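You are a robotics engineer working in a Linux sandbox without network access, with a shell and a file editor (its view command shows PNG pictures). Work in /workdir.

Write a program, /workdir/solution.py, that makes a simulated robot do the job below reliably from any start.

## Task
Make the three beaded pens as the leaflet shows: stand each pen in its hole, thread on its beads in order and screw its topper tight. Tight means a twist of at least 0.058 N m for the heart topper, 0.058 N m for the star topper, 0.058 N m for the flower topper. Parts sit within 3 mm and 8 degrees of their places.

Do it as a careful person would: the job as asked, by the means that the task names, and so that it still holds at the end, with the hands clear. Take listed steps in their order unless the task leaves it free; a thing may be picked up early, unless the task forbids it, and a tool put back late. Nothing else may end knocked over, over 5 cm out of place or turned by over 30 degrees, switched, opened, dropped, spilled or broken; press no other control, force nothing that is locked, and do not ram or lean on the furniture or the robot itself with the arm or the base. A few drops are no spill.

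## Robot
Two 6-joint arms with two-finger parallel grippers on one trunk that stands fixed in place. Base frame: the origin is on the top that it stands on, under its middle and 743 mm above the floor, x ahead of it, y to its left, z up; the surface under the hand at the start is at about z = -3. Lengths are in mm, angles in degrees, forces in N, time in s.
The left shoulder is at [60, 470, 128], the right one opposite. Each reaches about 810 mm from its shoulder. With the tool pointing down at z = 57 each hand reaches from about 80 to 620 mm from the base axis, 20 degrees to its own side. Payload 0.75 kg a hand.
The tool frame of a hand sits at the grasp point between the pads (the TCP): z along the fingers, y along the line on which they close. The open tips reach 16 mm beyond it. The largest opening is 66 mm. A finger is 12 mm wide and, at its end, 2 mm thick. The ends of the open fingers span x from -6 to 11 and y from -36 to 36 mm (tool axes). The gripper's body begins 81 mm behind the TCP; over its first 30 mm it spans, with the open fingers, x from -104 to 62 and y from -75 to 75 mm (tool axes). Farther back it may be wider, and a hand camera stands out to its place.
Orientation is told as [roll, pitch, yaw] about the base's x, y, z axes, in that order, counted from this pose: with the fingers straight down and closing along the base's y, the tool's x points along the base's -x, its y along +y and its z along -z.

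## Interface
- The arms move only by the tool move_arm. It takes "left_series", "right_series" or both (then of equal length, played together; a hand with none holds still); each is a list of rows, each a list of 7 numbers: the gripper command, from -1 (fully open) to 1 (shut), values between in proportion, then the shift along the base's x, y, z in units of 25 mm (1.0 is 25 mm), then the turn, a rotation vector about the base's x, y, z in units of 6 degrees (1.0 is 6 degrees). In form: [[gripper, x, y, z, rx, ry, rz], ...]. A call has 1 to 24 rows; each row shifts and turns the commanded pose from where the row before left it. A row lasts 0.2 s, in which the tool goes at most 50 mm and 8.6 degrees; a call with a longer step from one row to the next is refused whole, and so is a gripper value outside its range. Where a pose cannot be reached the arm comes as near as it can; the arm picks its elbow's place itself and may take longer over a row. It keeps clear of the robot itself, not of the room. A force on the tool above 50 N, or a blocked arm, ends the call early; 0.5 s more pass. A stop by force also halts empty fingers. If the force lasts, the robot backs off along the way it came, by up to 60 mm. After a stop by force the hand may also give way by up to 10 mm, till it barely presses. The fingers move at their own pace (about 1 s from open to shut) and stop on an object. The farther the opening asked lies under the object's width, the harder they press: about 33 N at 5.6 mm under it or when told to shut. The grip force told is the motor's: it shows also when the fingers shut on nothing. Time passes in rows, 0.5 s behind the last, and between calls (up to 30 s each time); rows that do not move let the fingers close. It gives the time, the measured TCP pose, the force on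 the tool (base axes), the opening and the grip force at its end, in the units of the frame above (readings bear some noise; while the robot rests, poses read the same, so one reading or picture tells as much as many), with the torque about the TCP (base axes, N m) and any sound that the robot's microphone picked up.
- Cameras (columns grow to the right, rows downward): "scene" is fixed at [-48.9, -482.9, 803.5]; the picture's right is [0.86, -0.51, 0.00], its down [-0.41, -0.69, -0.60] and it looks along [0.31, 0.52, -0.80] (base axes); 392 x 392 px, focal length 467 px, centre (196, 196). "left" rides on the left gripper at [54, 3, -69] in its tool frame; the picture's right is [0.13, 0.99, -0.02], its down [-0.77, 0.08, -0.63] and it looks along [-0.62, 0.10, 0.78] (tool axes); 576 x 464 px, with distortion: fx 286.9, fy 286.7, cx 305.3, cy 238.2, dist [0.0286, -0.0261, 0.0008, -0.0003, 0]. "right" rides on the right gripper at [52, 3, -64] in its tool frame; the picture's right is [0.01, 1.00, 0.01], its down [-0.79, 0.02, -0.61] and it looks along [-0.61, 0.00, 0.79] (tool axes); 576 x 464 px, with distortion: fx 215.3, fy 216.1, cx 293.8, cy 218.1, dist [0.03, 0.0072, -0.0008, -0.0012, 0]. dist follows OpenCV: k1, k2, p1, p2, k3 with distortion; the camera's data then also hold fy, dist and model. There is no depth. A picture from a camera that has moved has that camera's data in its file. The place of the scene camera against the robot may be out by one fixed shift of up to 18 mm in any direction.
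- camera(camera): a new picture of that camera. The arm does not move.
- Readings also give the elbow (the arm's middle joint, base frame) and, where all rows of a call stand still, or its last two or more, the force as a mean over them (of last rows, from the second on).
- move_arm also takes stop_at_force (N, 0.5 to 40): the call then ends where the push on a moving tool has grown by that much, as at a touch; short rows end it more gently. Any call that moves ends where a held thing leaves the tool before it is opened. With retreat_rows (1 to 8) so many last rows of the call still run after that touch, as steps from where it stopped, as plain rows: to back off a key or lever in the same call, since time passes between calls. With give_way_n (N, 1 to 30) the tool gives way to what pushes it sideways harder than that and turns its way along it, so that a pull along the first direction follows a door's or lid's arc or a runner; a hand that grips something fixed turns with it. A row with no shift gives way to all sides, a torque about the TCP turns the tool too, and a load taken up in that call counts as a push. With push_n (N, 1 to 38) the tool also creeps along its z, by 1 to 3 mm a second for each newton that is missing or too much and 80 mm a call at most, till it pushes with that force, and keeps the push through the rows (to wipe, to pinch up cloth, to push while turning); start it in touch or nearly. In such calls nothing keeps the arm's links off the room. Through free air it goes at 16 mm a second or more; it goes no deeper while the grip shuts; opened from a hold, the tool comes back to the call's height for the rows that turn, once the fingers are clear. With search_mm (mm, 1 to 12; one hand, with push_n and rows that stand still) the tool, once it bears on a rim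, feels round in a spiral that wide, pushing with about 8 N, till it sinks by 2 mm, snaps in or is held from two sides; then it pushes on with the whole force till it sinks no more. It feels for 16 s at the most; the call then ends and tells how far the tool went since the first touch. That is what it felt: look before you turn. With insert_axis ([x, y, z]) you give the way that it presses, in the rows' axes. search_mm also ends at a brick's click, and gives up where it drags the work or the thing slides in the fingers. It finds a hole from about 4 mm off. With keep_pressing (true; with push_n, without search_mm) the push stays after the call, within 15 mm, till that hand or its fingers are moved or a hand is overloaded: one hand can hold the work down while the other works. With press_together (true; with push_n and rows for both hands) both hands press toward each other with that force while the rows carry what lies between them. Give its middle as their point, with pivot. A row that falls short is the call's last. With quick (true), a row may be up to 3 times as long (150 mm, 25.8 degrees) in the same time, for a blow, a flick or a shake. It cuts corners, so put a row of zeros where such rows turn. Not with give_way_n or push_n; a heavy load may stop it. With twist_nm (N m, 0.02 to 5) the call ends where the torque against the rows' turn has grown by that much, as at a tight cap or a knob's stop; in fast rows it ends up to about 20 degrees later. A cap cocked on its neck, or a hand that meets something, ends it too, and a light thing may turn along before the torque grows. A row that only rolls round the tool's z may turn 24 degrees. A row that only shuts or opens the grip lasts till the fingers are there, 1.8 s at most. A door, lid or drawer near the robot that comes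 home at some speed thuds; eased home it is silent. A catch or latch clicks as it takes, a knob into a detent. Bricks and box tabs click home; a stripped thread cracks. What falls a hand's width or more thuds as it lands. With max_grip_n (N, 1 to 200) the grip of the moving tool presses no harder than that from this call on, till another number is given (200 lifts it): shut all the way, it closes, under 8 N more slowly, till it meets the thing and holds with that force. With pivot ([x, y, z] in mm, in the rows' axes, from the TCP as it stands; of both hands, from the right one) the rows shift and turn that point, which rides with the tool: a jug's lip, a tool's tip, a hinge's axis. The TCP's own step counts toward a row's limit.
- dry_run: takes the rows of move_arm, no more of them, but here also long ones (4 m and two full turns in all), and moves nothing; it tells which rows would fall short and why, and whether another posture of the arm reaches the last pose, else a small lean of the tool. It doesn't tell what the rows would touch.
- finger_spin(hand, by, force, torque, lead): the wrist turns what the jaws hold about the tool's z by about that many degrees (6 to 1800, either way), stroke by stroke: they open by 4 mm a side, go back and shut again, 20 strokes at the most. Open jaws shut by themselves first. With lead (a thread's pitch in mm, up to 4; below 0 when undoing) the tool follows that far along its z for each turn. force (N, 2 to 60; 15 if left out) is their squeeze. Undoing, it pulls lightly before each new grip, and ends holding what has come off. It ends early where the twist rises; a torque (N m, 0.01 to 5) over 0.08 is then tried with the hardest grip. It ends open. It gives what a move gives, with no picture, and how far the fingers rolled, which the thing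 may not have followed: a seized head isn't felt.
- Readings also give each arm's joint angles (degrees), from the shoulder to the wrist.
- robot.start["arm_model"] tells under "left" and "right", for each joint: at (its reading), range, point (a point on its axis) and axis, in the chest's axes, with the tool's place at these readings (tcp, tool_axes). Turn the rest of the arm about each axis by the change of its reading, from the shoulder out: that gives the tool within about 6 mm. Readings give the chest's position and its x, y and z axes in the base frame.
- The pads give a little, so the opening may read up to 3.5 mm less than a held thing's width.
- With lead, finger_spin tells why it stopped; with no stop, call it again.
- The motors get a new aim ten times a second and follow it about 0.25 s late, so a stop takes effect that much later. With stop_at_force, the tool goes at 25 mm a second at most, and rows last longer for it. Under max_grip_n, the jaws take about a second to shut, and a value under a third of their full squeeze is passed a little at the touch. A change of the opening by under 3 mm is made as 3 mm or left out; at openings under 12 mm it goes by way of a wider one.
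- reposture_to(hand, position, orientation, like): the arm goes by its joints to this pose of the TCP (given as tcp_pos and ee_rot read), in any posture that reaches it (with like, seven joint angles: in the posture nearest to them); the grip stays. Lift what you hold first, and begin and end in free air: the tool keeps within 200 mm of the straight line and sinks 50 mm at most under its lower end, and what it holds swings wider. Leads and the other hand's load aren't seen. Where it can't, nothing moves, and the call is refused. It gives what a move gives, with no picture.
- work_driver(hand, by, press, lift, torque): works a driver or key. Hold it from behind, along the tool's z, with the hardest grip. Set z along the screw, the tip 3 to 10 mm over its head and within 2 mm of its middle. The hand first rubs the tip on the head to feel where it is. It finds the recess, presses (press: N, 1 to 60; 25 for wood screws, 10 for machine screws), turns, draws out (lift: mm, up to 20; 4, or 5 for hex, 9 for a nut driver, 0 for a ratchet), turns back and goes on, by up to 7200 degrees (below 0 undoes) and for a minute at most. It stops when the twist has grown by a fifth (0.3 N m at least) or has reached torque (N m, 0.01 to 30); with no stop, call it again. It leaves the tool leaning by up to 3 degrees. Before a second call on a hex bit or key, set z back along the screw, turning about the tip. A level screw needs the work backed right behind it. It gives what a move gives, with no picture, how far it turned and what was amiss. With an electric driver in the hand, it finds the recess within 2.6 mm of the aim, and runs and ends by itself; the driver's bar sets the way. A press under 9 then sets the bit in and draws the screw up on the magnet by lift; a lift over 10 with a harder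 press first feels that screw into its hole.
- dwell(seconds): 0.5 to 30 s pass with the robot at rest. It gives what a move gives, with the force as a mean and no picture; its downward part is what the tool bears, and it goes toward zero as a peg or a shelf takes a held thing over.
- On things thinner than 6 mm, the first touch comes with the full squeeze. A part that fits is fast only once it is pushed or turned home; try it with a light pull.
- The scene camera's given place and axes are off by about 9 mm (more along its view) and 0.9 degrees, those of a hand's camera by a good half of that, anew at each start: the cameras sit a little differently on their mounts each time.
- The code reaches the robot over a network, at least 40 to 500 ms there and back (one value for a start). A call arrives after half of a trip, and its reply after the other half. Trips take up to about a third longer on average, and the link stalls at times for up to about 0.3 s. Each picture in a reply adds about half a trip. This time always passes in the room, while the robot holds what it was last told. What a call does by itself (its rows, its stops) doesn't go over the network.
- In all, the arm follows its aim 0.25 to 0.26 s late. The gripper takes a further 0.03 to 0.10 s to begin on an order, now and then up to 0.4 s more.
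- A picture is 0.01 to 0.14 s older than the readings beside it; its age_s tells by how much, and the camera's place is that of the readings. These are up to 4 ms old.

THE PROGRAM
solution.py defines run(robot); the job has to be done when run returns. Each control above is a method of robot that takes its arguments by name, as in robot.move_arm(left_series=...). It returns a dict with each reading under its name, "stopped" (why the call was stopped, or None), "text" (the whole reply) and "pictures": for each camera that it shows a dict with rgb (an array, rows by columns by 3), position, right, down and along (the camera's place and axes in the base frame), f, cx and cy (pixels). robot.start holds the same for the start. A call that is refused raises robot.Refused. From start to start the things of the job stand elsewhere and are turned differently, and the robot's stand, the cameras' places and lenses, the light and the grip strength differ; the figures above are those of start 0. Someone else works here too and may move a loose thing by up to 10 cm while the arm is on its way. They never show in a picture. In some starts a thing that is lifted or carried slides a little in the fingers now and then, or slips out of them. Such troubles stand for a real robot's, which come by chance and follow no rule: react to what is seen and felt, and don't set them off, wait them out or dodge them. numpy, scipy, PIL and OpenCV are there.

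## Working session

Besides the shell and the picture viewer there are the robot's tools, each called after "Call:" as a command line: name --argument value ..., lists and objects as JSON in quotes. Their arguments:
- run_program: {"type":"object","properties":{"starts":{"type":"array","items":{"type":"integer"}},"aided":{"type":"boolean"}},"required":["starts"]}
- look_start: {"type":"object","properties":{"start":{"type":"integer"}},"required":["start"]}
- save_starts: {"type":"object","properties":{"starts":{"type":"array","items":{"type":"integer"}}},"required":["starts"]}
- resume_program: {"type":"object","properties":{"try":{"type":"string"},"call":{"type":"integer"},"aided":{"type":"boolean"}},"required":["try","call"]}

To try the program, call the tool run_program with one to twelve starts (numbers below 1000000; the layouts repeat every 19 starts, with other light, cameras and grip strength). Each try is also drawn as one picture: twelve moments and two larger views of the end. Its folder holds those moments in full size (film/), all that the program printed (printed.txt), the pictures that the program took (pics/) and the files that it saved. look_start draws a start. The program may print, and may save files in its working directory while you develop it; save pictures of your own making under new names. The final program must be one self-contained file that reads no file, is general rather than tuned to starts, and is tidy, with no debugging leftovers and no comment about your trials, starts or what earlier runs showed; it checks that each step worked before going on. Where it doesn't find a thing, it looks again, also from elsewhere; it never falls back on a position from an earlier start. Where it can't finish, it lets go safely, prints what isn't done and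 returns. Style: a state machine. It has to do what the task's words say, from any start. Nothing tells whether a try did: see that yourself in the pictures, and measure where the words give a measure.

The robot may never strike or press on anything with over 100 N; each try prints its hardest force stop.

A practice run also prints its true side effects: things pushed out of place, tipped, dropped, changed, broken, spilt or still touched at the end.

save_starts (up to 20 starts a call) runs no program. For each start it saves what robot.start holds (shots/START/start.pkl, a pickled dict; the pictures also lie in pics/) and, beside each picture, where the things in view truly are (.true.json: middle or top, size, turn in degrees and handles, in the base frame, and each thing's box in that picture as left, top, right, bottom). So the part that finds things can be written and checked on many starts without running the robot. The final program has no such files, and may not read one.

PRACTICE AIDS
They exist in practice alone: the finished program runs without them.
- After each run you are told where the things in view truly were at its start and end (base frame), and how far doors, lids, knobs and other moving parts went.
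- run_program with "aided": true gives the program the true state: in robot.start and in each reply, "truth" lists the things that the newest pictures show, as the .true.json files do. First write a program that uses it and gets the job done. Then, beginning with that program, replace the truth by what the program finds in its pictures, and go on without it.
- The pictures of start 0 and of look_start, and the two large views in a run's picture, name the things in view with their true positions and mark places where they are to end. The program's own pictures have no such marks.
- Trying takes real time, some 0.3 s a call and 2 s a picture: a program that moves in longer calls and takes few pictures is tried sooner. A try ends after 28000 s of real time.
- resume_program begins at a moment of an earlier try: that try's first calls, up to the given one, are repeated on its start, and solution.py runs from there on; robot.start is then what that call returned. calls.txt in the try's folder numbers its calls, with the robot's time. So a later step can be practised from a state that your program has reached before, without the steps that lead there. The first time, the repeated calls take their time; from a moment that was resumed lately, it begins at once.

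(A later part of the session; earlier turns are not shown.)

```bash
cd /workdir && cat src/40_kit.py src/45_leaflet.py src/55_chart.py src/60_room.py
```

```text
# --------------------------------------------------------------------------- the board and the stand

HOLE_PITCH, HOLE_RADIUS = 68.0, 6.2
STAND_HALF, STAND_HEIGHT = np.array([32.0, 105.0]), 42.0
BOARD_HALF, BOARD_HEIGHT = np.array([110.0, 290.0]), 12.0


def hole_rays(view):
    """Rays to the dark spots that have a hole's size at about the stand's height."""
    light = cv2.GaussianBlur(view.rgb.max(2), (0, 0), 0.8)
    around = cv2.morphologyEx(light, cv2.MORPH_CLOSE, np.ones((31, 31), np.uint8))
    _, labels, stats, centres = cv2.connectedComponentsWithStats((light < 0.5 * around).astype(np.uint8))
    likely = (stats[:, 4] > 8) & (stats[:, 4] < 900) & view.shows(centres) & (view.rays(centres)[:, 2] < -0.4)
    for label in np.flatnonzero(likely):
        spot = view.on_plane(np.argwhere(labels == label)[:, ::-1], 50 * EZ)
        widths = 4 * np.sqrt(np.abs(np.linalg.eigvalsh(np.cov(spot[:, :2].T))))
        if 8.5 < widths.min() and widths.max() < 16:
            yield view.place, unit(spot.mean(0) - view.place), spot.mean(0)


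def stand_outline(eye):
    holes = [circle(eye, EY * k * HOLE_PITCH, HOLE_RADIUS, 16) for k in (1, 0, -1)]
    foot, facing = rectangle(eye, STAND_HALF, 0.6 - STAND_HEIGHT, 6)
    return Outline.joined([*holes, rectangle(eye, STAND_HALF, 0, 16)[0], foot.only(facing)])


class Kit:
    """Where the stand and its board are. The frame lies on the stand, at its middle hole."""

    def __init__(self, views):
        holes = self.find_holes(views)
        along = holes[0] - holes[2]
        self.frame = pose(about(2, np.arctan2(-along[0], along[1])), holes.mean(0))
        self.scale = norm(along) / 2 / HOLE_PITCH
        fit = Fit(views, self.outline, [2, 2, 2, 0.01, 0.01, 0.02, 0.01])
        if fit.share < 0.6:
            raise Setback("the stand does not match its pictures")
        self.frame, self.scale = nudged(self.frame, fit.values), self.scale + fit.values[6]
        self.board_frame = self.frame @ pose(place=-EZ * STAND_HEIGHT * self.scale)

    @staticmethod
    def find_holes(views):
        found = [ray for view in views for ray in hole_rays(view)]
        if len(found) < 6:
            raise Setback("the stand's holes are not to be seen")
        origins, rays, spots = np.moveaxis(found, 1, 0)
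        near, holes = norm(spots[:, None] - spots) < 12, []
        while near.sum(1).max() >= 2 and len(holes) < 8:
            group = near[near.sum(1).argmax()].copy()
            holes.append(meet(origins[group], rays[group]))
            near[group] = near[:, group] = False
        for three in itertools.combinations(holes, 3):
            a, b, c = sorted(three, key=lambda hole: -hole[1])
            if norm(a + c - 2 * b) < 8 and abs(norm(a - c) / 2 / HOLE_PITCH - 1) < 0.15:
                return np.array([a, b, c])
        raise Setback("the stand's holes are not to be seen")

    def outline(self, values, view):
        frame, scale = nudged(self.frame, values), self.scale + values[6]
        board, facing = rectangle(eye_in(frame, scale, view), BOARD_HALF, -STAND_HEIGHT - 0.4, 16)
        board = board.placed(frame, scale)
        return Outline.joined([stand_outline(eye_in(frame, scale, view)).placed(frame, scale),
                               board.only(~facing & ~self.hides(view.place, board.points))])

    def tune_colours(self, arm, views):
        """Sets a camera's gains to show the board as a middle grey, and its paints to differ from the table."""
        spots = self.spot(np.random.default_rng(0).uniform(-1, 1, (900, 3)) * [190, 380, 0])
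        spots[:, 2] = self.floor(spots)
        views = [view for view in views if view.arm is arm]
        colours = np.array([view.colours(view.project(spots)) for view in views]) / arm.gains
        seen = np.array([view.shows(view.project(spots)) & ~self.hides(view.place, spots) for view in views])
        board, table = (np.median(colours[seen & (spots[:, 2] == level)], 0) for level in (self.board, self.table))
        arm.gains, arm.clarity = (0.5 / board).astype(np.float32), 1 - 0.7 * ramp(board.max(), 190, 60)
        arm.table_colour = table * arm.gains
        hue, saturation, _ = hsv(arm.table_colour)
        for paint in WOODY_PAINTS:
            middle, tolerance, pale = arm.palette[paint, :3]
            if abs((hue - middle + 180) % 360 - 180) < tolerance + 5:
                arm.palette[paint, 2] = max(pale, saturation + 0.08)

    def level(self):
        """Takes the stand's top as level. Returns the small turn that this means for all else."""
        change = turned(np.eye(4), swing(self.frame[:3, 2], EZ), self.frame[:3, 3])
        self.frame, self.board_frame = change @ self.frame, change @ self.board_frame
        return change

    @property
    def top(self):
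        return self.frame[2, 3]

    @property
    def board(self):
        return self.top - STAND_HEIGHT * self.scale

    @property
    def table(self):
        return self.board - BOARD_HEIGHT * self.scale

    def spot(self, local):
        return apply(self.frame, np.multiply(local, self.scale))

    def local(self, points):
        return apply(inverse(self.frame), points) / self.scale

    def stand_box(self, margin=0.0):
        half = np.r_[STAND_HALF, STAND_HEIGHT] * self.scale
        return self.frame @ pose(place=-EZ * half[2]), half + margin

    def board_box(self):
        return self.board_frame @ pose(place=-EZ * 50), np.r_[BOARD_HALF * self.scale, 50]

    def hides(self, eye, points):
        return Room(boxes=[self.stand_box(2)]).hides(eye, points)

    def floor(self, points):
        """The height of the surface at the places of points."""
        over = [np.all(np.abs(apply(inverse(frame), points)[..., :2]) < half * self.scale, -1)
                for frame, half in ((self.frame, STAND_HALF), (self.board_frame, BOARD_HALF))]
        return np.select(over, [self.top, self.board], self.table)


# --------------------------------------------------------------------------- the leaflet

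PEN_COLOURS = ["pink", "purple", "teal"]
BEAD_COLOURS = ["red", "pink", "blue", "purple", "teal", "yellow", "white", "white", "white"]
TOPPER_COLOURS = ["red", "yellow", "orange"]


class Leaflet:
    """The leaning card. Its frame lies in the middle of its lower edge: x right, y up, z out."""

    # How the picture of the finished set is laid out: barrel, three beads and topper of each pen.
    FINISHED = np.array([[(51 + 26.3 * pen, height - 3.5 * pen) for height in (69, 81.4, 88.7, 96, 108.5)]
                         for pen in (-1, 0, 1)])

    def __init__(self, points, kit):
        local = kit.local(points)
        points = points[(np.abs(local[:, 0] - 265) < 135) & (np.abs(local[:, 1]) < 400)
                        & (np.abs(points[:, 2] - kit.table - 155) < 145)]
        if len(points) < 60:
            raise Setback("the leaflet is not to be seen")
        trios = points[np.random.default_rng(0).integers(len(points), size=(300, 3))]
        normals = unit(np.cross(trios[:, 1] - trios[:, 0], trios[:, 2] - trios[:, 0]))
        flat = (np.abs(dot(points - trios[:, :1], normals[:, None])) < 2) & (norm(normals) > 0.5)[:, None]
        points = points[flat[flat.sum(1).argmax()]]
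        middle = points.mean(0)
        out = np.linalg.svd(points - middle, full_matrices=False)[2][2]
        out = -out * np.sign(out[0])
        right = unit(np.cross(EZ, out))
        up = np.cross(out, right)
        foot = middle - up * (middle[2] - kit.table) / up[2]
        sideways = np.sort((points - foot) @ right)
        sideways = max(np.split(sideways, np.flatnonzero(np.diff(sideways) > 25) + 1), key=len)
        self.frame = pose(np.c_[right, up, out], foot + right * (sideways.min() + sideways.max()) / 2)
        self.width = np.ptp(sideways) + 25

    def box(self):
        """A box round the card and what lies hidden behind it."""
        return self.frame @ pose(place=[0, 0.365 * self.width, -150]), np.array([0.52, 0.38, 0]) * self.width + 150 * EZ

    def picture(self, views):
        """The lower half as seen from the front, at 1 mm a pixel and with white paper."""
        x, y = np.meshgrid(np.arange(-200, 200), np.arange(160), indexing="ij")
        points = apply(self.frame, np.stack([x, y, 0 * x], -1))
        total, weights = 0.0, 1e-12
        for view in views:
            pixels = view.project(points)
            sharpness = view.arm.clarity * np.abs(unit(points - view.place) @ self.frame[:3, 2]) / view.grain(points)
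            weight = (view.shows(pixels) * sharpness ** 6)[..., None]
            total, weights = total + view.colours(pixels) * weight, weights + weight
        picture = total / weights
        return picture / np.maximum(np.percentile(picture[200:, 40:], 75, (0, 1)), 0.01)

    def read(self, views, tolerance=18 * DEG):
        """The colours of each pen's parts from the barrel up, left pen first; None if they are not clear."""
        picture = ndimage.gaussian_filter(self.picture(views), (0.8, 0.8, 0))
        kinds = [PEN_COLOURS] + [BEAD_COLOURS] * 3 + [TOPPER_COLOURS]
        inks = np.array([ndimage.gaussian_filter(np.max(
            [likeness(picture, np.array(PAINTS[name])) for name in names if name != "white"], 0), 1.2) for names in kinds])
        shifts = np.array(list(itertools.product(range(160, 241), range(-10, 11))))
        places = np.concatenate([(self.FINISHED * size + shifts[:, None, None]).round().astype(int)
                                 for size in np.arange(0.82, 1.12, 0.02)])
        best = places[inks[np.arange(5), places[..., 0], places[..., 1]].sum((1, 2)).argmax()]
        colours = picture[best[..., 0], best[..., 1]]
        names, mismatches = zip(named(colours[:, 0], PEN_COLOURS), named(colours[:, 1:4].reshape(9, 3), BEAD_COLOURS),
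                                named(colours[:, 4], TOPPER_COLOURS))
        return np.hstack([np.reshape(row, (3, -1)) for row in names]).tolist() if max(mismatches) < tolerance else None


# --------------------------------------------------------------------------- finding parts

def clutter(kit, views):
    """Balls round the bulky things beside the board: whatever hides the table from every side."""
    cells = np.stack(np.meshgrid(np.arange(160, 560, 20), np.arange(-760, 761, 20),
                                 kit.table + np.arange(10, 131, 20), indexing="ij"), -1)
    looks, free = np.zeros((2,) + cells.shape[:3])
    for view in views:
        pixels = view.project(cells)
        colours, table = view.colours(pixels), view.arm.table_colour
        seen = view.shows(pixels) & (norm(cells - view.place) < 650)
        looks += seen
        free += seen & (angle_between(colours, table) < 3.5 * DEG) & (norm(colours) > 0.6 * norm(table))
    solid = (looks > 0) & (free < 0.1 * looks) & (np.abs(kit.local(cells)[..., 1]) > BOARD_HALF[1] + 15)
    solid = np.logical_and.accumulate(ndimage.binary_opening(solid, np.ones((3, 3, 1))), 2)
    shell = cells[solid & ~ndimage.binary_erosion(solid)]
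    return np.c_[shell, np.full(len(shell), 16.0)]


def standing_out(view, pixels, window):
    """Colours on a grid of pixels, and how much each differs from those round it."""
    colours = view.colours(pixels)
    ground = cv2.medianBlur((colours / view.arm.gains).round().astype(np.uint8), window) * view.arm.gains
    return colours, ground, contrast(colours, ground)


def pins(kit, views, room, near):
    """Balls round the board's small pins near a point, outside all things of a room."""
    x, y = np.meshgrid(*(np.arange(-45, 45, 0.75) + middle for middle in near[:2]), indexing="ij")
    feet = np.stack([x, y, 0 * x + kit.board], -1)
    looks, marks = 0, 0
    for view, height in itertools.product(views, (3, 7)):
        points = feet + height * EZ
        seen = view.sees(points) & ~room.hides(view.place, points)
        marked = ndimage.maximum_filter(standing_out(view, view.project(points), 15)[2], 2) > 0.05
        looks, marks = looks + seen, marks + (seen & marked)
    labels, count = ndimage.label((looks >= 4) & (marks > 0.8 * looks) & (kit.floor(feet) == kit.board))
    found = np.reshape([feet[labels == label + 1].mean(0) for label in range(count)], (-1, 3))
    found = found[room.free(found + 5 * EZ) > 1.5]
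    return np.reshape([ball_row(foot + 2 * EZ, foot + 8.5 * EZ, 2, 3) for foot in found], (-1, 4))


class Chart:
    """A map of the paints that stand out just above the work surface in some views."""

    CELL = 3.0

    def __init__(self, kit, views=()):
        x, y = np.meshgrid(np.arange(-120, 660, self.CELL), np.arange(-660, 660, self.CELL), indexing="ij")
        self.spots = np.stack([x, y, 0 * x], -1)
        self.spots[..., 2] = kit.floor(self.spots)
        self.paints, self.weight = np.zeros(x.shape + (len(PAINTS),), np.float32), np.zeros(x.shape, np.float32)
        self.views, self.given_up = [], np.zeros(x.shape, bool)
        for view in views:
            self.add(view)

    def add(self, view):
        self.views.append(view)
        points = self.spots + 9 * EZ
        away, pixels = points - view.place, view.project(points)
        seen = (norm(away) < 520) & (-unit(away)[..., 2] > 0.42) & view.shows(pixels)
        seen[seen] = ~view.hiding.hides(view.place, points[seen])
        if seen.any():
            colours, ground, difference = (field[seen] for field in standing_out(view, pixels, 23))
            suits = view.likeness(colours[:, None], np.arange(len(PAINTS)))
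            suits *= ramp(difference, 0.07, 0.08)[:, None]
            suits[:, PAINT["white"]] *= colours.min(-1) > 0.9 * ground.min(-1)
            weight = np.minimum(view.grain(points[seen]) ** -2.0, 3) * unit(away[seen])[:, 2] ** 2 * view.arm.clarity ** 2
            self.paints[seen] += suits * weight[:, None]
            self.weight[seen] += weight

    def peaks(self, part):
        """The spots at which a part's paint shows, the clearest first."""
        share = self.paints[..., PAINT[part.colour]] / np.maximum(self.weight, 1e-3)
        near, wide = (ndimage.gaussian_filter(share, k * part.BULK / self.CELL) for k in (0.5, 2))
        blob = near - 0.8 * wide
        found = (blob == ndimage.maximum_filter(blob, 7)) & (blob > 0.05)
        return self.spots[found][np.argsort(-blob[found])]

    def find(self, part, room):
        """The frame of a part that lies outside all things of a room, or None."""
        spots = self.peaks(part)
        best, best_score = None, part.LIKELY
        for spot in spots[room.free(spots + 9 * EZ) > 3][:6]:
            frame, score = part.found(part.resting(spot), self.views)
            if score > best_score and room.free(part.at(part.MIDDLE, frame)) > 3:
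                best, best_score = frame, score
            if best_score > part.LIKELY + 0.15:
                break
        return best

    def blank(self, near, room):
        """The nearest free spot that no view has shown yet, or None; each is offered once."""
        blank = ndimage.binary_erosion((self.weight < 0.05) & ~self.given_up, np.ones((4, 4)))
        spots = self.spots[::3, ::3][blank[::3, ::3]]
        spots = spots[np.argsort(norm(spots - near))]
        for some in np.array_split(spots, len(spots) // 500 + 1):
            for spot in some[room.free(some + 9 * EZ) > 8][:1]:
                self.given_up |= norm(self.spots - spot) < 40
                return spot
        return None

# --------------------------------------------------------------------------- keeping clear of things

def finger_balls():
    balls = []
    for z in (15.2, 13, 10, 6, 1, -5, -12, -21, -32, -45, -60):
        x0, x1, y0, y1 = (np.interp(-z, -FINGER_SECTIONS[:, 0], column) for column in FINGER_SECTIONS[:, 1:].T)
        radius, y = (y1 - y0) / 2, (y0 + y1) / 2
        balls.append(ball_row([x0 + 0.8 * radius, y, z], [x1 - 0.8 * radius, y, z], radius, 3))
    return np.concatenate(balls)


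FINGER_BALLS = finger_balls()
BODY_BALLS = np.r_[ball_row([0, -60, -88], [0, 60, -88], 28, 5), ball_row([-4, -30, -114], [-4, 30, -114], 39, 2),
                   ball_row([50, 0, -82], [46, 0, -112], 19, 2), ball_row([-88, 0, -118], [-55, 0, -125], 36, 2),
                   ball_row([0, 0, -155], [0, 0, -205], 45, 2)]
TRUNK_BALLS = np.r_[ball_row([0, 0, 0], [0, 0, 30], 60, 2), ball_row([0, 0, 90], [0, 0, 690], 42, 13)]
# An arm's foot, from the point of the base plane under its shoulder.
FOOT_BALLS = ball_row([0, 0, 20], [0, 0, 130], 72, 3)
FOOT_BOXES = np.array([[112, 108, 1], [102, 62, 11], [62, 102, 11]])


def hand_balls(opening):
    finger = FINGER_BALLS + [0, opening / 2, 0, 0]
    return np.r_[finger, finger * [1, -1, 1, 1], BODY_BALLS]


def arm_balls(arm, q, carried):
    """Balls round the forearm and round what is fixed in the tool frame, for rows of joint angles."""
    elbow, wrist, tool = arm.links.chain(q)
    forearm = apply(arm.base, np.linspace(wrist, elbow, 7, axis=-2)[..., 1:, :])
    forearm = np.concatenate([forearm, np.full(forearm.shape[:-1] + (1,), 48.0)], -1)
    return np.concatenate([moved_balls(arm.base @ tool, carried), forearm], -2)


class Room:
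    """What one arm has to keep clear of: the table, boxes and balls."""

    def __init__(self, table=-np.inf, boxes=(), balls=()):
        self.table, self.balls = table, np.concatenate([np.zeros((0, 4)), *balls])
        self.boxes = [(inverse(frame), half) for frame, half in boxes]

    def hides(self, eye, points):
        """Whether a box or ball lies between an eye and points."""
        hidden = np.zeros(points.shape[:-1], bool)
        for back, half in self.boxes:
            hidden |= crosses_box(apply(back, eye), apply(back, points), half)
        flat = points.reshape(-1, 3)
        if not len(flat) or not len(self.balls):
            return hidden
        middle = flat.mean(0)
        aside = norm(across(self.balls[:, :3] - eye, unit(middle - eye))) - self.balls[:, 3]
        return hidden | crosses_balls(eye, points, self.balls[aside < norm(flat - middle).max()])

    def clearance(self, balls):
        """The least gap that each set of balls leaves."""
        sets = balls.reshape((-1,) + balls.shape[-2:])
        gaps = [self.gaps(sets[k:k + 20]).min(-1) for k in range(0, len(sets), 20)]
        return np.concatenate(gaps + [np.zeros(0)]).reshape(balls.shape[:-2])

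    def gaps(self, balls):
        return self.free(balls[..., :3]) - balls[..., 3]

    def free(self, points):
        """How far points are from the nearest thing; balls over 70 mm away may be left out."""
        centres = points.reshape(-1, 3)
        gaps = centres[:, 2] - self.table
        for back, half in self.boxes:
            beyond = np.abs(apply(back, centres)) - half
            gaps = np.minimum(gaps, norm(np.maximum(beyond, 0)) + np.minimum(beyond.max(-1), 0))
        near = self.balls[np.all((self.balls[:, :3] > centres.min(0, initial=1e6) - 70 - self.balls[:, 3:])
                                 & (self.balls[:, :3] < centres.max(0, initial=-1e6) + 70 + self.balls[:, 3:]), 1)]
        if len(near):
            gaps = np.minimum(gaps, (cdist(centres, near[:, :3]) - near[:, 3]).min(1))
        return gaps.reshape(points.shape[:-1])

    def passable(self, arm, corners, carried, margin):
        """Whether a joint path keeps its margin, which near the path's ends may be as small as it is there."""
        steps = [int(np.abs(b - a) @ [550, 550, 400, 200, 200, 100] / 12) + 2 for a, b in zip(corners, corners[1:])]
        path = np.concatenate([np.linspace(a, b, n) for a, b, n in zip(corners, corners[1:], steps)])
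        balls = arm_balls(arm, path, carried)
        gaps = self.clearance(balls)
        along = np.append(0, np.cumsum(norm(np.diff(balls[:, 0, :3], axis=0))))
        allowed = np.minimum(gaps[0] + 0.15 * along, gaps[-1] + 0.15 * (along[-1] - along)) - 3
        return np.all(gaps >= np.minimum(allowed, margin))

    def route(self, arm, goal, carried):
        """The corners of a free joint path from where the arm is to goal."""
        start, rng = arm.joints, np.random.default_rng(0)
        low, high = sorted(arm.forward(np.array([start, goal]))[:, 2, 3])
        ways = [[]] + [[arm.raised(start, z), arm.raised(goal, z)] for z in (low + 40, high + 30, 170, 240, 320)]
        for margin in (14, 7):
            for vias in ways:
                if self.passable(arm, [start, *vias, goal], carried, margin):
                    return [*vias, goal]
        for _ in range(40):
            ends = [arm.raised(q, rng.uniform(low, 330), rng.uniform(0, 120)) for q in (start, goal)]
            between = np.mean(ends + [arm.rest], 0) + rng.normal(size=6) * 0.2
            if np.isfinite(arm.solve(arm.forward(between))).all():
                vias = [ends[0], between, ends[1]]
                if self.passable(arm, [start, *vias, goal], carried, 8):
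                    return [*vias, goal]
        raise Setback(f"the {arm.side} arm finds no free way")
```

```bash
cd /workdir && cat src/50_parts.py
```

```text
# --------------------------------------------------------------------------- the parts

def best_views(views, point, count):
    """A few of the views that show the surroundings of a point: sharp ones, from different sides."""
    around = point + np.r_[12 * ring(6), [[0, 0, 0]]]
    worth = np.array([view.arm.clarity * view.sees(around).mean() ** 3 / view.grain(point) for view in views])
    sides = unit([view.place - point for view in views])
    chosen = []
    while len(chosen) < count and worth.max() > 0.01:
        best = worth.argmax()
        chosen.append(views[best])
        worth = worth * np.minimum(0.2 + angle_between(sides, sides[best]) / (40 * DEG), 1)
        worth[best] = 0
    return chosen


class Hold(NamedTuple):
    """Ways to pinch a part at one point."""

    point: np.ndarray
    closings: np.ndarray    # lines on which the fingers may close
    width: float
    costs: np.ndarray


class Part:
    """A loose part. The z axis of its frame points up once it is fitted."""

    BALLS = np.zeros((0, 4))    # its rough shape
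    MIDDLE = 0.0                # height of the middle of its coloured body
    LYING = 0.0                 # height of its axis where it lies on a surface
    SPREAD = np.zeros(6)        # how far a first guess at its frame may be off
    BULK = 17.0                 # rough radius of its coloured body
    LIKELY = 0.48               # the least score at which it counts as seen
    FOLD = 1                    # how often its body looks the same in a turn about its y axis
    ENTRY = 0.0                 # height of the end that meets its seat
    PUSHED, ENOUGH = 0.0, 0.0   # how far it is led onto its seat, and from how far on it may be let go
    PLAY = 0.0                  # how far off the seat's line it may be there

    def __init__(self, colour, scale):
        self.colour, self.scale, self.frame = colour, scale, None
        self.fitted_in = None   # the seat that it is on
        self.last_seen = None

    def __str__(self):
        return f"{self.colour} {type(self).__name__.lower()}"

    @property
    def axis(self):
        return self.frame[:3, 2]

    @property
    def middle(self):
        return self.at(self.MIDDLE)

    def at(self, height, frame=None):
        return apply(self.frame if frame is None else frame, EZ * height * self.scale)

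    def balls(self, frame=None):
        return moved_balls(self.frame if frame is None else frame, self.BALLS * self.scale)

    def body(self, eye):
        """The outer edges of its coloured body, in its own frame and size."""
        raise NotImplementedError

    def metal(self, eye):
        """The outer edges of its metal piece."""
        return []

    def details(self, eye):
        """Further edges that help a close fit."""
        return []

    def outline(self, frames, view, pieces=None):
        eye = eye_in(frames, self.scale, view)
        edges = [edge for piece in pieces or (self.body, self.metal, self.details) for edge in piece(eye)]
        return Outline.joined(edges).placed(frames, self.scale)

    def nudged(self, frames, values):
        """Frames shifted, and turned about the part's middle."""
        middle = pose(place=EZ * self.MIDDLE * self.scale)
        return nudged(frames @ middle, values) @ inverse(middle)

    def resting(self, spot):
        """The ways in which it may rest with its middle over a spot of a surface."""
        axes = about(2, np.arange(0, 360, 15) * DEG) @ about(0, 90 * DEG)
        return pose(axes, spot + (EZ * self.LYING - axes[..., 2] * self.MIDDLE) * self.scale)

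    def holds(self):
        """The ways to pinch it as it lies."""
        raise NotImplementedError

    def ways_up(self):
        """The frames that describe it equally well."""
        return [self.frame]

    def laid_flat(self):
        """Its axes after the least turn with which it rests on a level surface."""
        raise NotImplementedError

    def axis_seen(self, views):
        """Whether the views show which way it points."""
        return True

    def squared(self, hold):
        """Its frame in the tool's once the pads have pressed it straight."""
        return hold

    def lose(self):
        self.last_seen = self.last_seen if self.frame is None else self.middle
        self.frame = self.fitted_in = None

    def match(self, frames, views, step=1.3, piece=None):
        """For each of some frames, how well the views show the body, or another piece, there; 0 to 1."""
        total, count = 0.0, 0.0
        for view in views:
            points, outward, seen, paints = self.outline(frames, view, [piece or self.body])
            offset = outward * max(step, 1.3 * view.grain(points.reshape(-1, 3)[0]))
            inner, outer = view.colours(view.project(points - offset)), view.colours(view.project(points + offset))
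            score = view.likeness(inner, paints) * (0.2 + 0.8 * ramp(contrast(inner, outer), 0.08, 0.12))
            score = score * (1 - 0.6 * view.likeness(outer, paints) * (paints > PAINT["white"]))
            visible = view.sees(points)
            total = total + np.sum(seen * np.where(visible, score, 0.1), -1)
            count = count + np.sum(seen * np.where(visible, 1, 0.3), -1)
        return total / np.maximum(count, 1)

    def distinct(self, frames, count):
        """The first few frames that differ clearly from each other."""
        balls, chosen, left = self.balls(frames), [], np.arange(len(frames))
        while len(left) and len(chosen) < count:
            chosen.append(left[0])
            left = left[norm(balls[left] - balls[left[0]]).max(-1) > 6]
        return frames[chosen]

    def search(self, frames, views, spread):
        """The frames near some first guesses that suit the body best, by a narrowing random search."""
        rng = np.random.default_rng(0)
        frames = self.distinct(frames[np.argsort(-self.match(frames, views, 2.2))], 6)
        for narrowing in 0.62 ** np.arange(5):
            steps = rng.normal(size=(len(frames), 30, 6)) * spread * narrowing
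            steps[:, 0] = 0
            tried = self.nudged(np.repeat(frames, 30, 0), steps.reshape(-1, 6))
            scores = self.match(tried, views, max(2.2 * narrowing, 0.9)).reshape(-1, 30)
            frames = tried[np.arange(len(frames)) * 30 + scores.argmax(1)][np.argsort(-scores.max(1))]
        return self.distinct(frames, 2)

    def fitted(self, frame, views, spread, pieces=None):
        """A frame after a fit to the edges, and how well it then suits the views."""
        fit = Fit(views, lambda values, view: self.outline(self.nudged(frame, values), view, pieces),
                  spread, (3, 2, 1.5))
        frame = self.nudged(frame, fit.values)
        return frame, float(np.sqrt(fit.share * self.match(frame, views)))

    def righted(self, frame, views):
        """Of the frames in which the body looks the same, the one that suits the rest of the part."""
        twins = self.nudged(frame, np.outer(np.arange(self.FOLD), [0, 0, 0, 0, 2 * np.pi / self.FOLD, 0]))
        places = [self.outline(twin, views[0], [self.metal]).points.mean(0) for twin in twins]
        return twins[np.argmax([self.match(twin, best_views(views, place, 5), 1.3, self.metal)
                                for twin, place in zip(twins, places)])]

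    def found(self, guesses, views):
        """Its frame near some first guesses, and how well that suits the views."""
        close = best_views(views, self.at(self.MIDDLE, guesses[0]), 4)
        if not close:
            return guesses[0], 0.0
        frame, score = max((self.fitted(frame, close, self.SPREAD, [self.body])
                            for frame in self.search(guesses, close, self.SPREAD)), key=lambda result: result[1])
        return self.fitted(self.righted(frame, views), close, self.SPREAD) if score > 0.3 else (frame, score)

    def refound(self, views, spread, guesses=None):
        """Its frame after a small move, and how well that suits the views."""
        stayed = self.fitted(self.frame, views, spread)
        starts = self.search(self.frame[None] if guesses is None else guesses, views, spread)
        moved = max((self.fitted(frame, views, spread) for frame in starts), key=lambda result: result[1])
        return moved if moved[1] > stayed[1] + 0.02 else stayed


class Hole(Part):
    """A hole of the stand, as a pen's seat. The frame lies in its mouth and moves with the stand."""

    DEPTH, MOUTH = 36.0, 0.0
    WOBBLE = np.array([2, 2, 1e-6, 1e-6, 1e-6, 0.02])
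    BALLS = ball_row(-100 * EY, 100 * EY, 0, 3)

    def __init__(self, kit, index):
        self.kit, self.offset = kit, pose(place=EY * (1 - index) * HOLE_PITCH * kit.scale)
        self.colour, self.scale = "any", kit.scale

    @property
    def frame(self):
        return self.kit.frame @ self.offset

    def put(self, frame):
        self.kit.frame = frame @ inverse(self.offset)

    def body(self, eye):
        middle = self.offset[:3, 3] / self.scale
        return [stand_outline(eye + middle).shifted(-middle)]

    def swayed(self):
        """The frames into which a touch may have brought it."""
        return self.nudged(self.frame, np.random.default_rng(0).normal(size=(60, 6)) * self.WOBBLE
                           * np.linspace(0, 2, 60)[:, None])


class Pen(Part):
    """The frame lies at the writing tip. A standing pen is the seat of its beads and its topper."""

    CONE, BARREL, COLLAR, LENGTH = 10.0, 80.5, 83.5, 142.5      # heights at which its pieces end
    RADIUS, ROD_RADIUS = 6.0, 1.5
    MIDDLE, LYING, CRADLED, FOLD = 45.25, RADIUS, 15.0, 2
    SPREAD = np.array([3, 3, 14, 0.08, 0.08, 1e-6])
    BALLS = np.r_[[[0, 0, 3, 3]], ball_row(12 * EZ, 78 * EZ, RADIUS, 12), ball_row(86 * EZ, 141 * EZ, 1.8, 12)]
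    PUSHED, ENOUGH, PLAY = 23.0, 15.0, 2.5
    MOUTH, WOBBLE = LENGTH, np.array([1, 1, 1, 0.02, 0.02, 1e-6])

    def __init__(self, colour, scale):
        super().__init__(colour, scale)
        self.beads = []

    def bead_height(self, level):
        return self.COLLAR + Bead.HEIGHT * (level + 0.5)

    def riding(self, height):
        """The frame of something on the rod."""
        return self.frame @ pose(place=EZ * height * self.scale)

    def put(self, frame):
        self.frame = frame
        for level, bead in enumerate(self.beads):
            bead.frame = self.riding(self.bead_height(level))

    def swayed(self):
        """The ways in which it may lean in its hole."""
        leans = np.array(list(itertools.product(np.linspace(-3, 3, 11) * DEG, repeat=2)))
        half = pose(place=-EZ * Hole.DEPTH / 2 * self.scale)
        return self.fitted_in.frame @ half @ pose(turn(np.c_[leans, 0 * leans[:, 0]])) @ half

    def cradle_balls(self):
        """Balls round the two cradles that it lies in."""
        side = unit(np.cross(self.axis, EZ))
        return np.concatenate([ball_row(self.at(height) - EZ * drop - 7 * side, self.at(height) - EZ * drop + 7 * side, 4.5, 3)
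                               for height in (20.5, 72) for drop in (2, 9)])

    def body(self, eye):
        near = dot(ring(12), unit(eye * [1, 1, 0])) > 0.4
        foot = Hole.DEPTH if self.fitted_in else self.CONE
        edges = [flanks(eye, np.linspace(foot + 2, self.BARREL - 3, 12), self.RADIUS, self.colour),
                 circle(eye, self.CONE * EZ, self.RADIUS, 12, -99 * EZ, self.colour).only(near & (not self.fitted_in)),
                 circle(eye, self.BARREL * EZ, self.RADIUS, 12, 99 * EZ, self.colour).only(near & (not self.beads))]
        for level, bead in enumerate(self.beads):
            edge = bead.body(eye - self.bead_height(level) * EZ)[0]
            free = (np.abs(edge.outward[..., 2]) < 0.5) | (edge.outward[..., 2] > 0) & (bead is self.beads[-1])
            edges.append(edge.shifted(self.bead_height(level) * EZ).only(free))
        return edges

    def metal(self, eye):
        bare = self.bead_height(len(self.beads) - 0.5) + 2
        return [flanks(eye, np.arange(self.LENGTH - 1, bare, -2.5), self.ROD_RADIUS)]

    def holds(self):
        rolls = np.array([0, -20, 20]) * DEG
        closings = turn(np.outer(rolls, self.axis)) @ unit(np.cross(self.axis, EZ))
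        return [Hold(self.at(height), closings, 2 * self.RADIUS * self.scale, 2 * np.abs(rolls) + cost)
                for height, cost in ((54, 0), (48, 0.3), (62, 0.3))]

    def laid_flat(self):
        return swing(self.axis, across(self.axis + 1e-3 * EX, EZ)) @ self.frame[:3, :3]

    def squared(self, hold):
        return turned(hold, swing(hold[:3, 2], across(hold[:3, 2], EY)), PINCH)

    def resting(self, spot):
        return np.r_[super().resting(spot), super().resting(spot + EZ * (self.CRADLED - self.LYING) * self.scale)]


class Bead(Part):
    """The frame lies in the middle."""

    RADIUS, HEIGHT, MOUTH = 9.5, 18.0, 3.3
    LYING, BULK, LIKELY = 9.2, RADIUS, 0.58
    SPREAD = np.array([3, 3, 3, 0.15, 0.15, 1e-6])
    BALLS = np.array([[0, 0, 0, RADIUS]])
    ENTRY, PUSHED, ENOUGH, PLAY = -HEIGHT / 2, 11.0, 6.0, 2.0

    def body(self, eye):
        toward, near = unit(eye), self.RADIUS / np.maximum(norm(eye), 20)[..., None]
        side = unit(np.cross(toward, [0.53, 0.31, 0.79]))
        spokes = ring(28)[:, :1] * side + ring(28)[:, 1:2] * np.cross(toward, side)
        outward = toward * near + spokes * np.sqrt(1 - near ** 2)
        return [Outline.of(self.RADIUS * outward, outward, True, self.colour)]

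    def details(self, eye):
        return [circle(eye, end * self.HEIGHT / 2, self.MOUTH, 12).only(dot(unit(eye), end) > 0.45) for end in (EZ, -EZ)]

    def resting(self, spot):
        return pose(place=spot + EZ * self.LYING * self.scale)[None]

    def holds(self):
        level = ring(16)[:8] @ about(2, np.arctan2(self.axis[1], self.axis[0])).T
        closings = unit(np.concatenate([level + rise * EZ for rise in (0, -0.25, 0.25)]))
        closings = closings[np.abs(closings @ self.axis) < 0.4]
        return [Hold(self.middle, closings, 2 * self.RADIUS * self.scale,
                     3 * np.abs(closings @ self.axis) + 2 * np.abs(closings[:, 2]))]

    def ways_up(self):
        return [self.frame, self.frame @ pose(about(0, np.pi))]

    def laid_flat(self):
        return self.frame[:3, :3]

    def bore_evidence(self, middle, bores, views):
        """How strongly the views speak for a dark mouth at the ends of each of some bores, or against it."""
        side = unit(np.cross(bores, [0.53, 0.31, 0.79]))
        spokes = ring(10)[:, :1] * side[:, None] + ring(10)[:, 1:2] * np.cross(bores, side)[:, None]
        total = np.zeros(len(bores))
        for view in views:
            facing = bores @ unit(view.place - middle)
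            ends = (bores * np.sign(facing)[:, None])[:, None]
            within, around = (middle + self.scale * (height * ends + radius * spokes)
                              for height, radius in ((8.8, 1.5), (8.1, 5.0)))
            dark, light = (view.colours(view.project(points)).max(-1) for points in (within, around))
            darkness = 1 - dark.mean(1) / np.maximum(np.percentile(light, 30, axis=1), 0.02)
            total += (np.clip(darkness, 0, 0.5) - 0.12) * ramp(np.abs(facing), 0.5, 0.3) * view.sees(around).all(1)
        return total

    def axis_seen(self, views):
        return self.bore_evidence(self.middle, self.axis[None], views)[0] > 0.25

    def refound(self, views, spread, guesses=None):
        frame, score = super().refound(views, spread, guesses)
        bores = dome(900) @ frame[:3, :3].T
        evidence = self.bore_evidence(frame[:3, 3], bores, views) - 0.15 * angle_between(bores, frame[:3, 2])
        if evidence.max() < 0.2:
            return frame, score
        return self.fitted(turned(frame, swing(frame[:3, 2], bores[evidence.argmax()]), frame[:3, 3]), views, spread)

    def righted(self, frame, views):
        middle, bores = frame[:3, 3], dome(900)
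        evidence = self.bore_evidence(middle, bores, best_views(views, middle, 8))
        return pose(swing(EZ, bores[evidence.argmax()]), middle)


def heart_shape():
    t = np.linspace(0, 2 * np.pi, 40, endpoint=False)
    t = t + 0.38 * np.sin(2 * t) * np.abs(np.cos(t))
    rise = 13 * np.cos(t) - 5 * np.cos(2 * t) - 2 * np.cos(3 * t) - np.cos(4 * t)
    return np.c_[13.6 * np.sin(t) ** 3, 0 * t, 22.9 + 0.85 * rise]


def star_shape():
    corners = ring(10)[:, [1, 2, 0]] * np.resize([14.8, 7.5], (10, 1)) + 21 * EZ
    return np.linspace(corners, np.roll(corners, -1, 0), 4, endpoint=False, axis=1).reshape(-1, 3)


def flower_shape():
    petals = 8.9 + 4.45 * np.abs(np.cos(np.arange(48) * np.pi / 8))
    return ring(48)[:, [1, 2, 0]] * petals[:, None] + 22.5 * EZ


class Topper(Part):
    """The frame lies in the socket's mouth; its y axis is at right angles to the faces."""

    SOCKET, SOCKET_RADIUS, LYING = 8.5, 5.4, 6.0
    SPREAD = np.array([2.5, 2.5, 2.5, 0.2, 0.15, 0.15])
    PUSHED, ENOUGH, PLAY = 6.0, 2.2, 1.6
    RESTS, SEATED = 4.0, 5.0    # how far the rod is in the socket before the thread takes, and at the end
    # By colour: name, the face's outline, its middle and fold, where it is widest, half the thickness.
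    KINDS = {"red": ("heart", heart_shape(), 22.0, 1, 26.3, 5.85),
             "yellow": ("star", star_shape(), 21.0, 5, 25.6, 5.4),
             "orange": ("flower", flower_shape(), 22.5, 6, 27.0, 5.4)}

    def __init__(self, colour, scale):
        super().__init__(colour, scale)
        self.name, self.corners, self.MIDDLE, self.FOLD, self.widest, self.half_thickness = self.KINDS[colour]
        self.width, self.height = np.ptp(self.corners[:, 0]), self.corners[:, 2].max()
        following = np.roll(self.corners, -1, 0)
        self.edge, self.tangents = (self.corners + following) / 2, unit(following - self.corners)
        self.normals = np.cross(self.tangents, EY)
        spokes = self.corners - self.MIDDLE * EZ
        self.bearings, self.reaches = np.arctan2(spokes[:, 0], spokes[:, 2]), norm(spokes)
        rim_balls = self.corners[::4] - 5 * unit(spokes[::4])
        self.BALLS = np.r_[ball_row(5.5 * EZ, self.MIDDLE * EZ, 5.8, 3), np.c_[rim_balls, [5.5] * len(rim_balls)]]

    def __str__(self):
        return f"{self.name} topper"

    def passes(self, eye, points):
        """Whether the camera's rays through points pass the body by."""
        rays = eye - points
        slope = rays / np.where(np.abs(rays[..., 1:2]) < 1, 1, rays[..., 1:2])
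        free = True
        for y in np.linspace(-1, 1, 4) * self.half_thickness:
            spot = points + slope * (y - points[..., 1:2]) - self.MIDDLE * EZ
            reach = np.interp(np.arctan2(spot[..., 0], spot[..., 2]), self.bearings, self.reaches, period=2 * np.pi)
            free = free & (np.hypot(spot[..., 0], spot[..., 2]) > reach)
        return free

    def body(self, eye):
        turned_to = dot(self.normals, eye - self.edge) > 0
        face = np.where(turned_to == (eye[..., 1] > 0), -1, 1)[..., None] * EY
        points = self.edge + face * self.half_thickness
        ends = ((turned_to != np.roll(turned_to, 1, -1)) & (self.reaches > 11) & (self.corners[:, 2] > 12)
                & (np.abs(unit(eye)[..., 1]) < 0.75))
        return [rim(eye, points, self.tangents, self.normals + face,
                    self.passes(eye, points + 0.8 * self.normals), self.colour),
                rim(eye, self.corners, EY, self.normals + np.roll(self.normals, 1, 0), ends, self.colour)]

    def metal(self, eye):
        mouth = (dot(ring(12), eye) > 0) != (eye[..., 2] < 0)
        edges = [flanks(eye, np.linspace(1, self.SOCKET - 1.5, 4), self.SOCKET_RADIUS, "brass"),
                 circle(eye, 0, self.SOCKET_RADIUS, 12, -EZ, "brass").only(mouth)]
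        return [edge.only(self.passes(eye, edge.points)) for edge in edges]

    def details(self, eye):
        points = self.edge + np.sign(eye[..., 1:2]) * EY * self.half_thickness
        seen = (dot(self.normals, unit(eye - self.edge)) > 0.25) & (np.abs(unit(eye)[..., 1]) > 0.3)
        return [rim(eye, points, self.tangents, self.normals, seen)]

    def resting(self, spot):
        frames = np.r_[super().resting(spot), pose(about(2, np.arange(0, 180, 20) * DEG), spot)]
        return np.concatenate([shifted(frames, step) for step in [np.zeros(3), *(3.5 * ring(6))]])

    def holds(self):
        holds = [Hold(self.at(self.widest), self.frame[None, :3, 0], self.width * self.scale, np.full(1, 0.5)),
                 Hold(self.at(self.MIDDLE + 1), self.frame[None, :3, 1], 2 * self.LYING * self.scale, np.zeros(1))]
        return [hold for hold in holds if abs(hold.closings[0, 2]) < 0.6]

    def laid_flat(self):
        face = self.frame[:3, 1]
        return swing(self.axis if self.axis[2] > 0.8 else face * np.copysign(1, face[2]), EZ) @ self.frame[:3, :3]

    def squared(self, hold):
        pressed = hold[:3, np.abs(hold[1, :2]).argmax()]
        return turned(hold, swing(pressed, EY * np.sign(pressed[1])), PINCH)
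```

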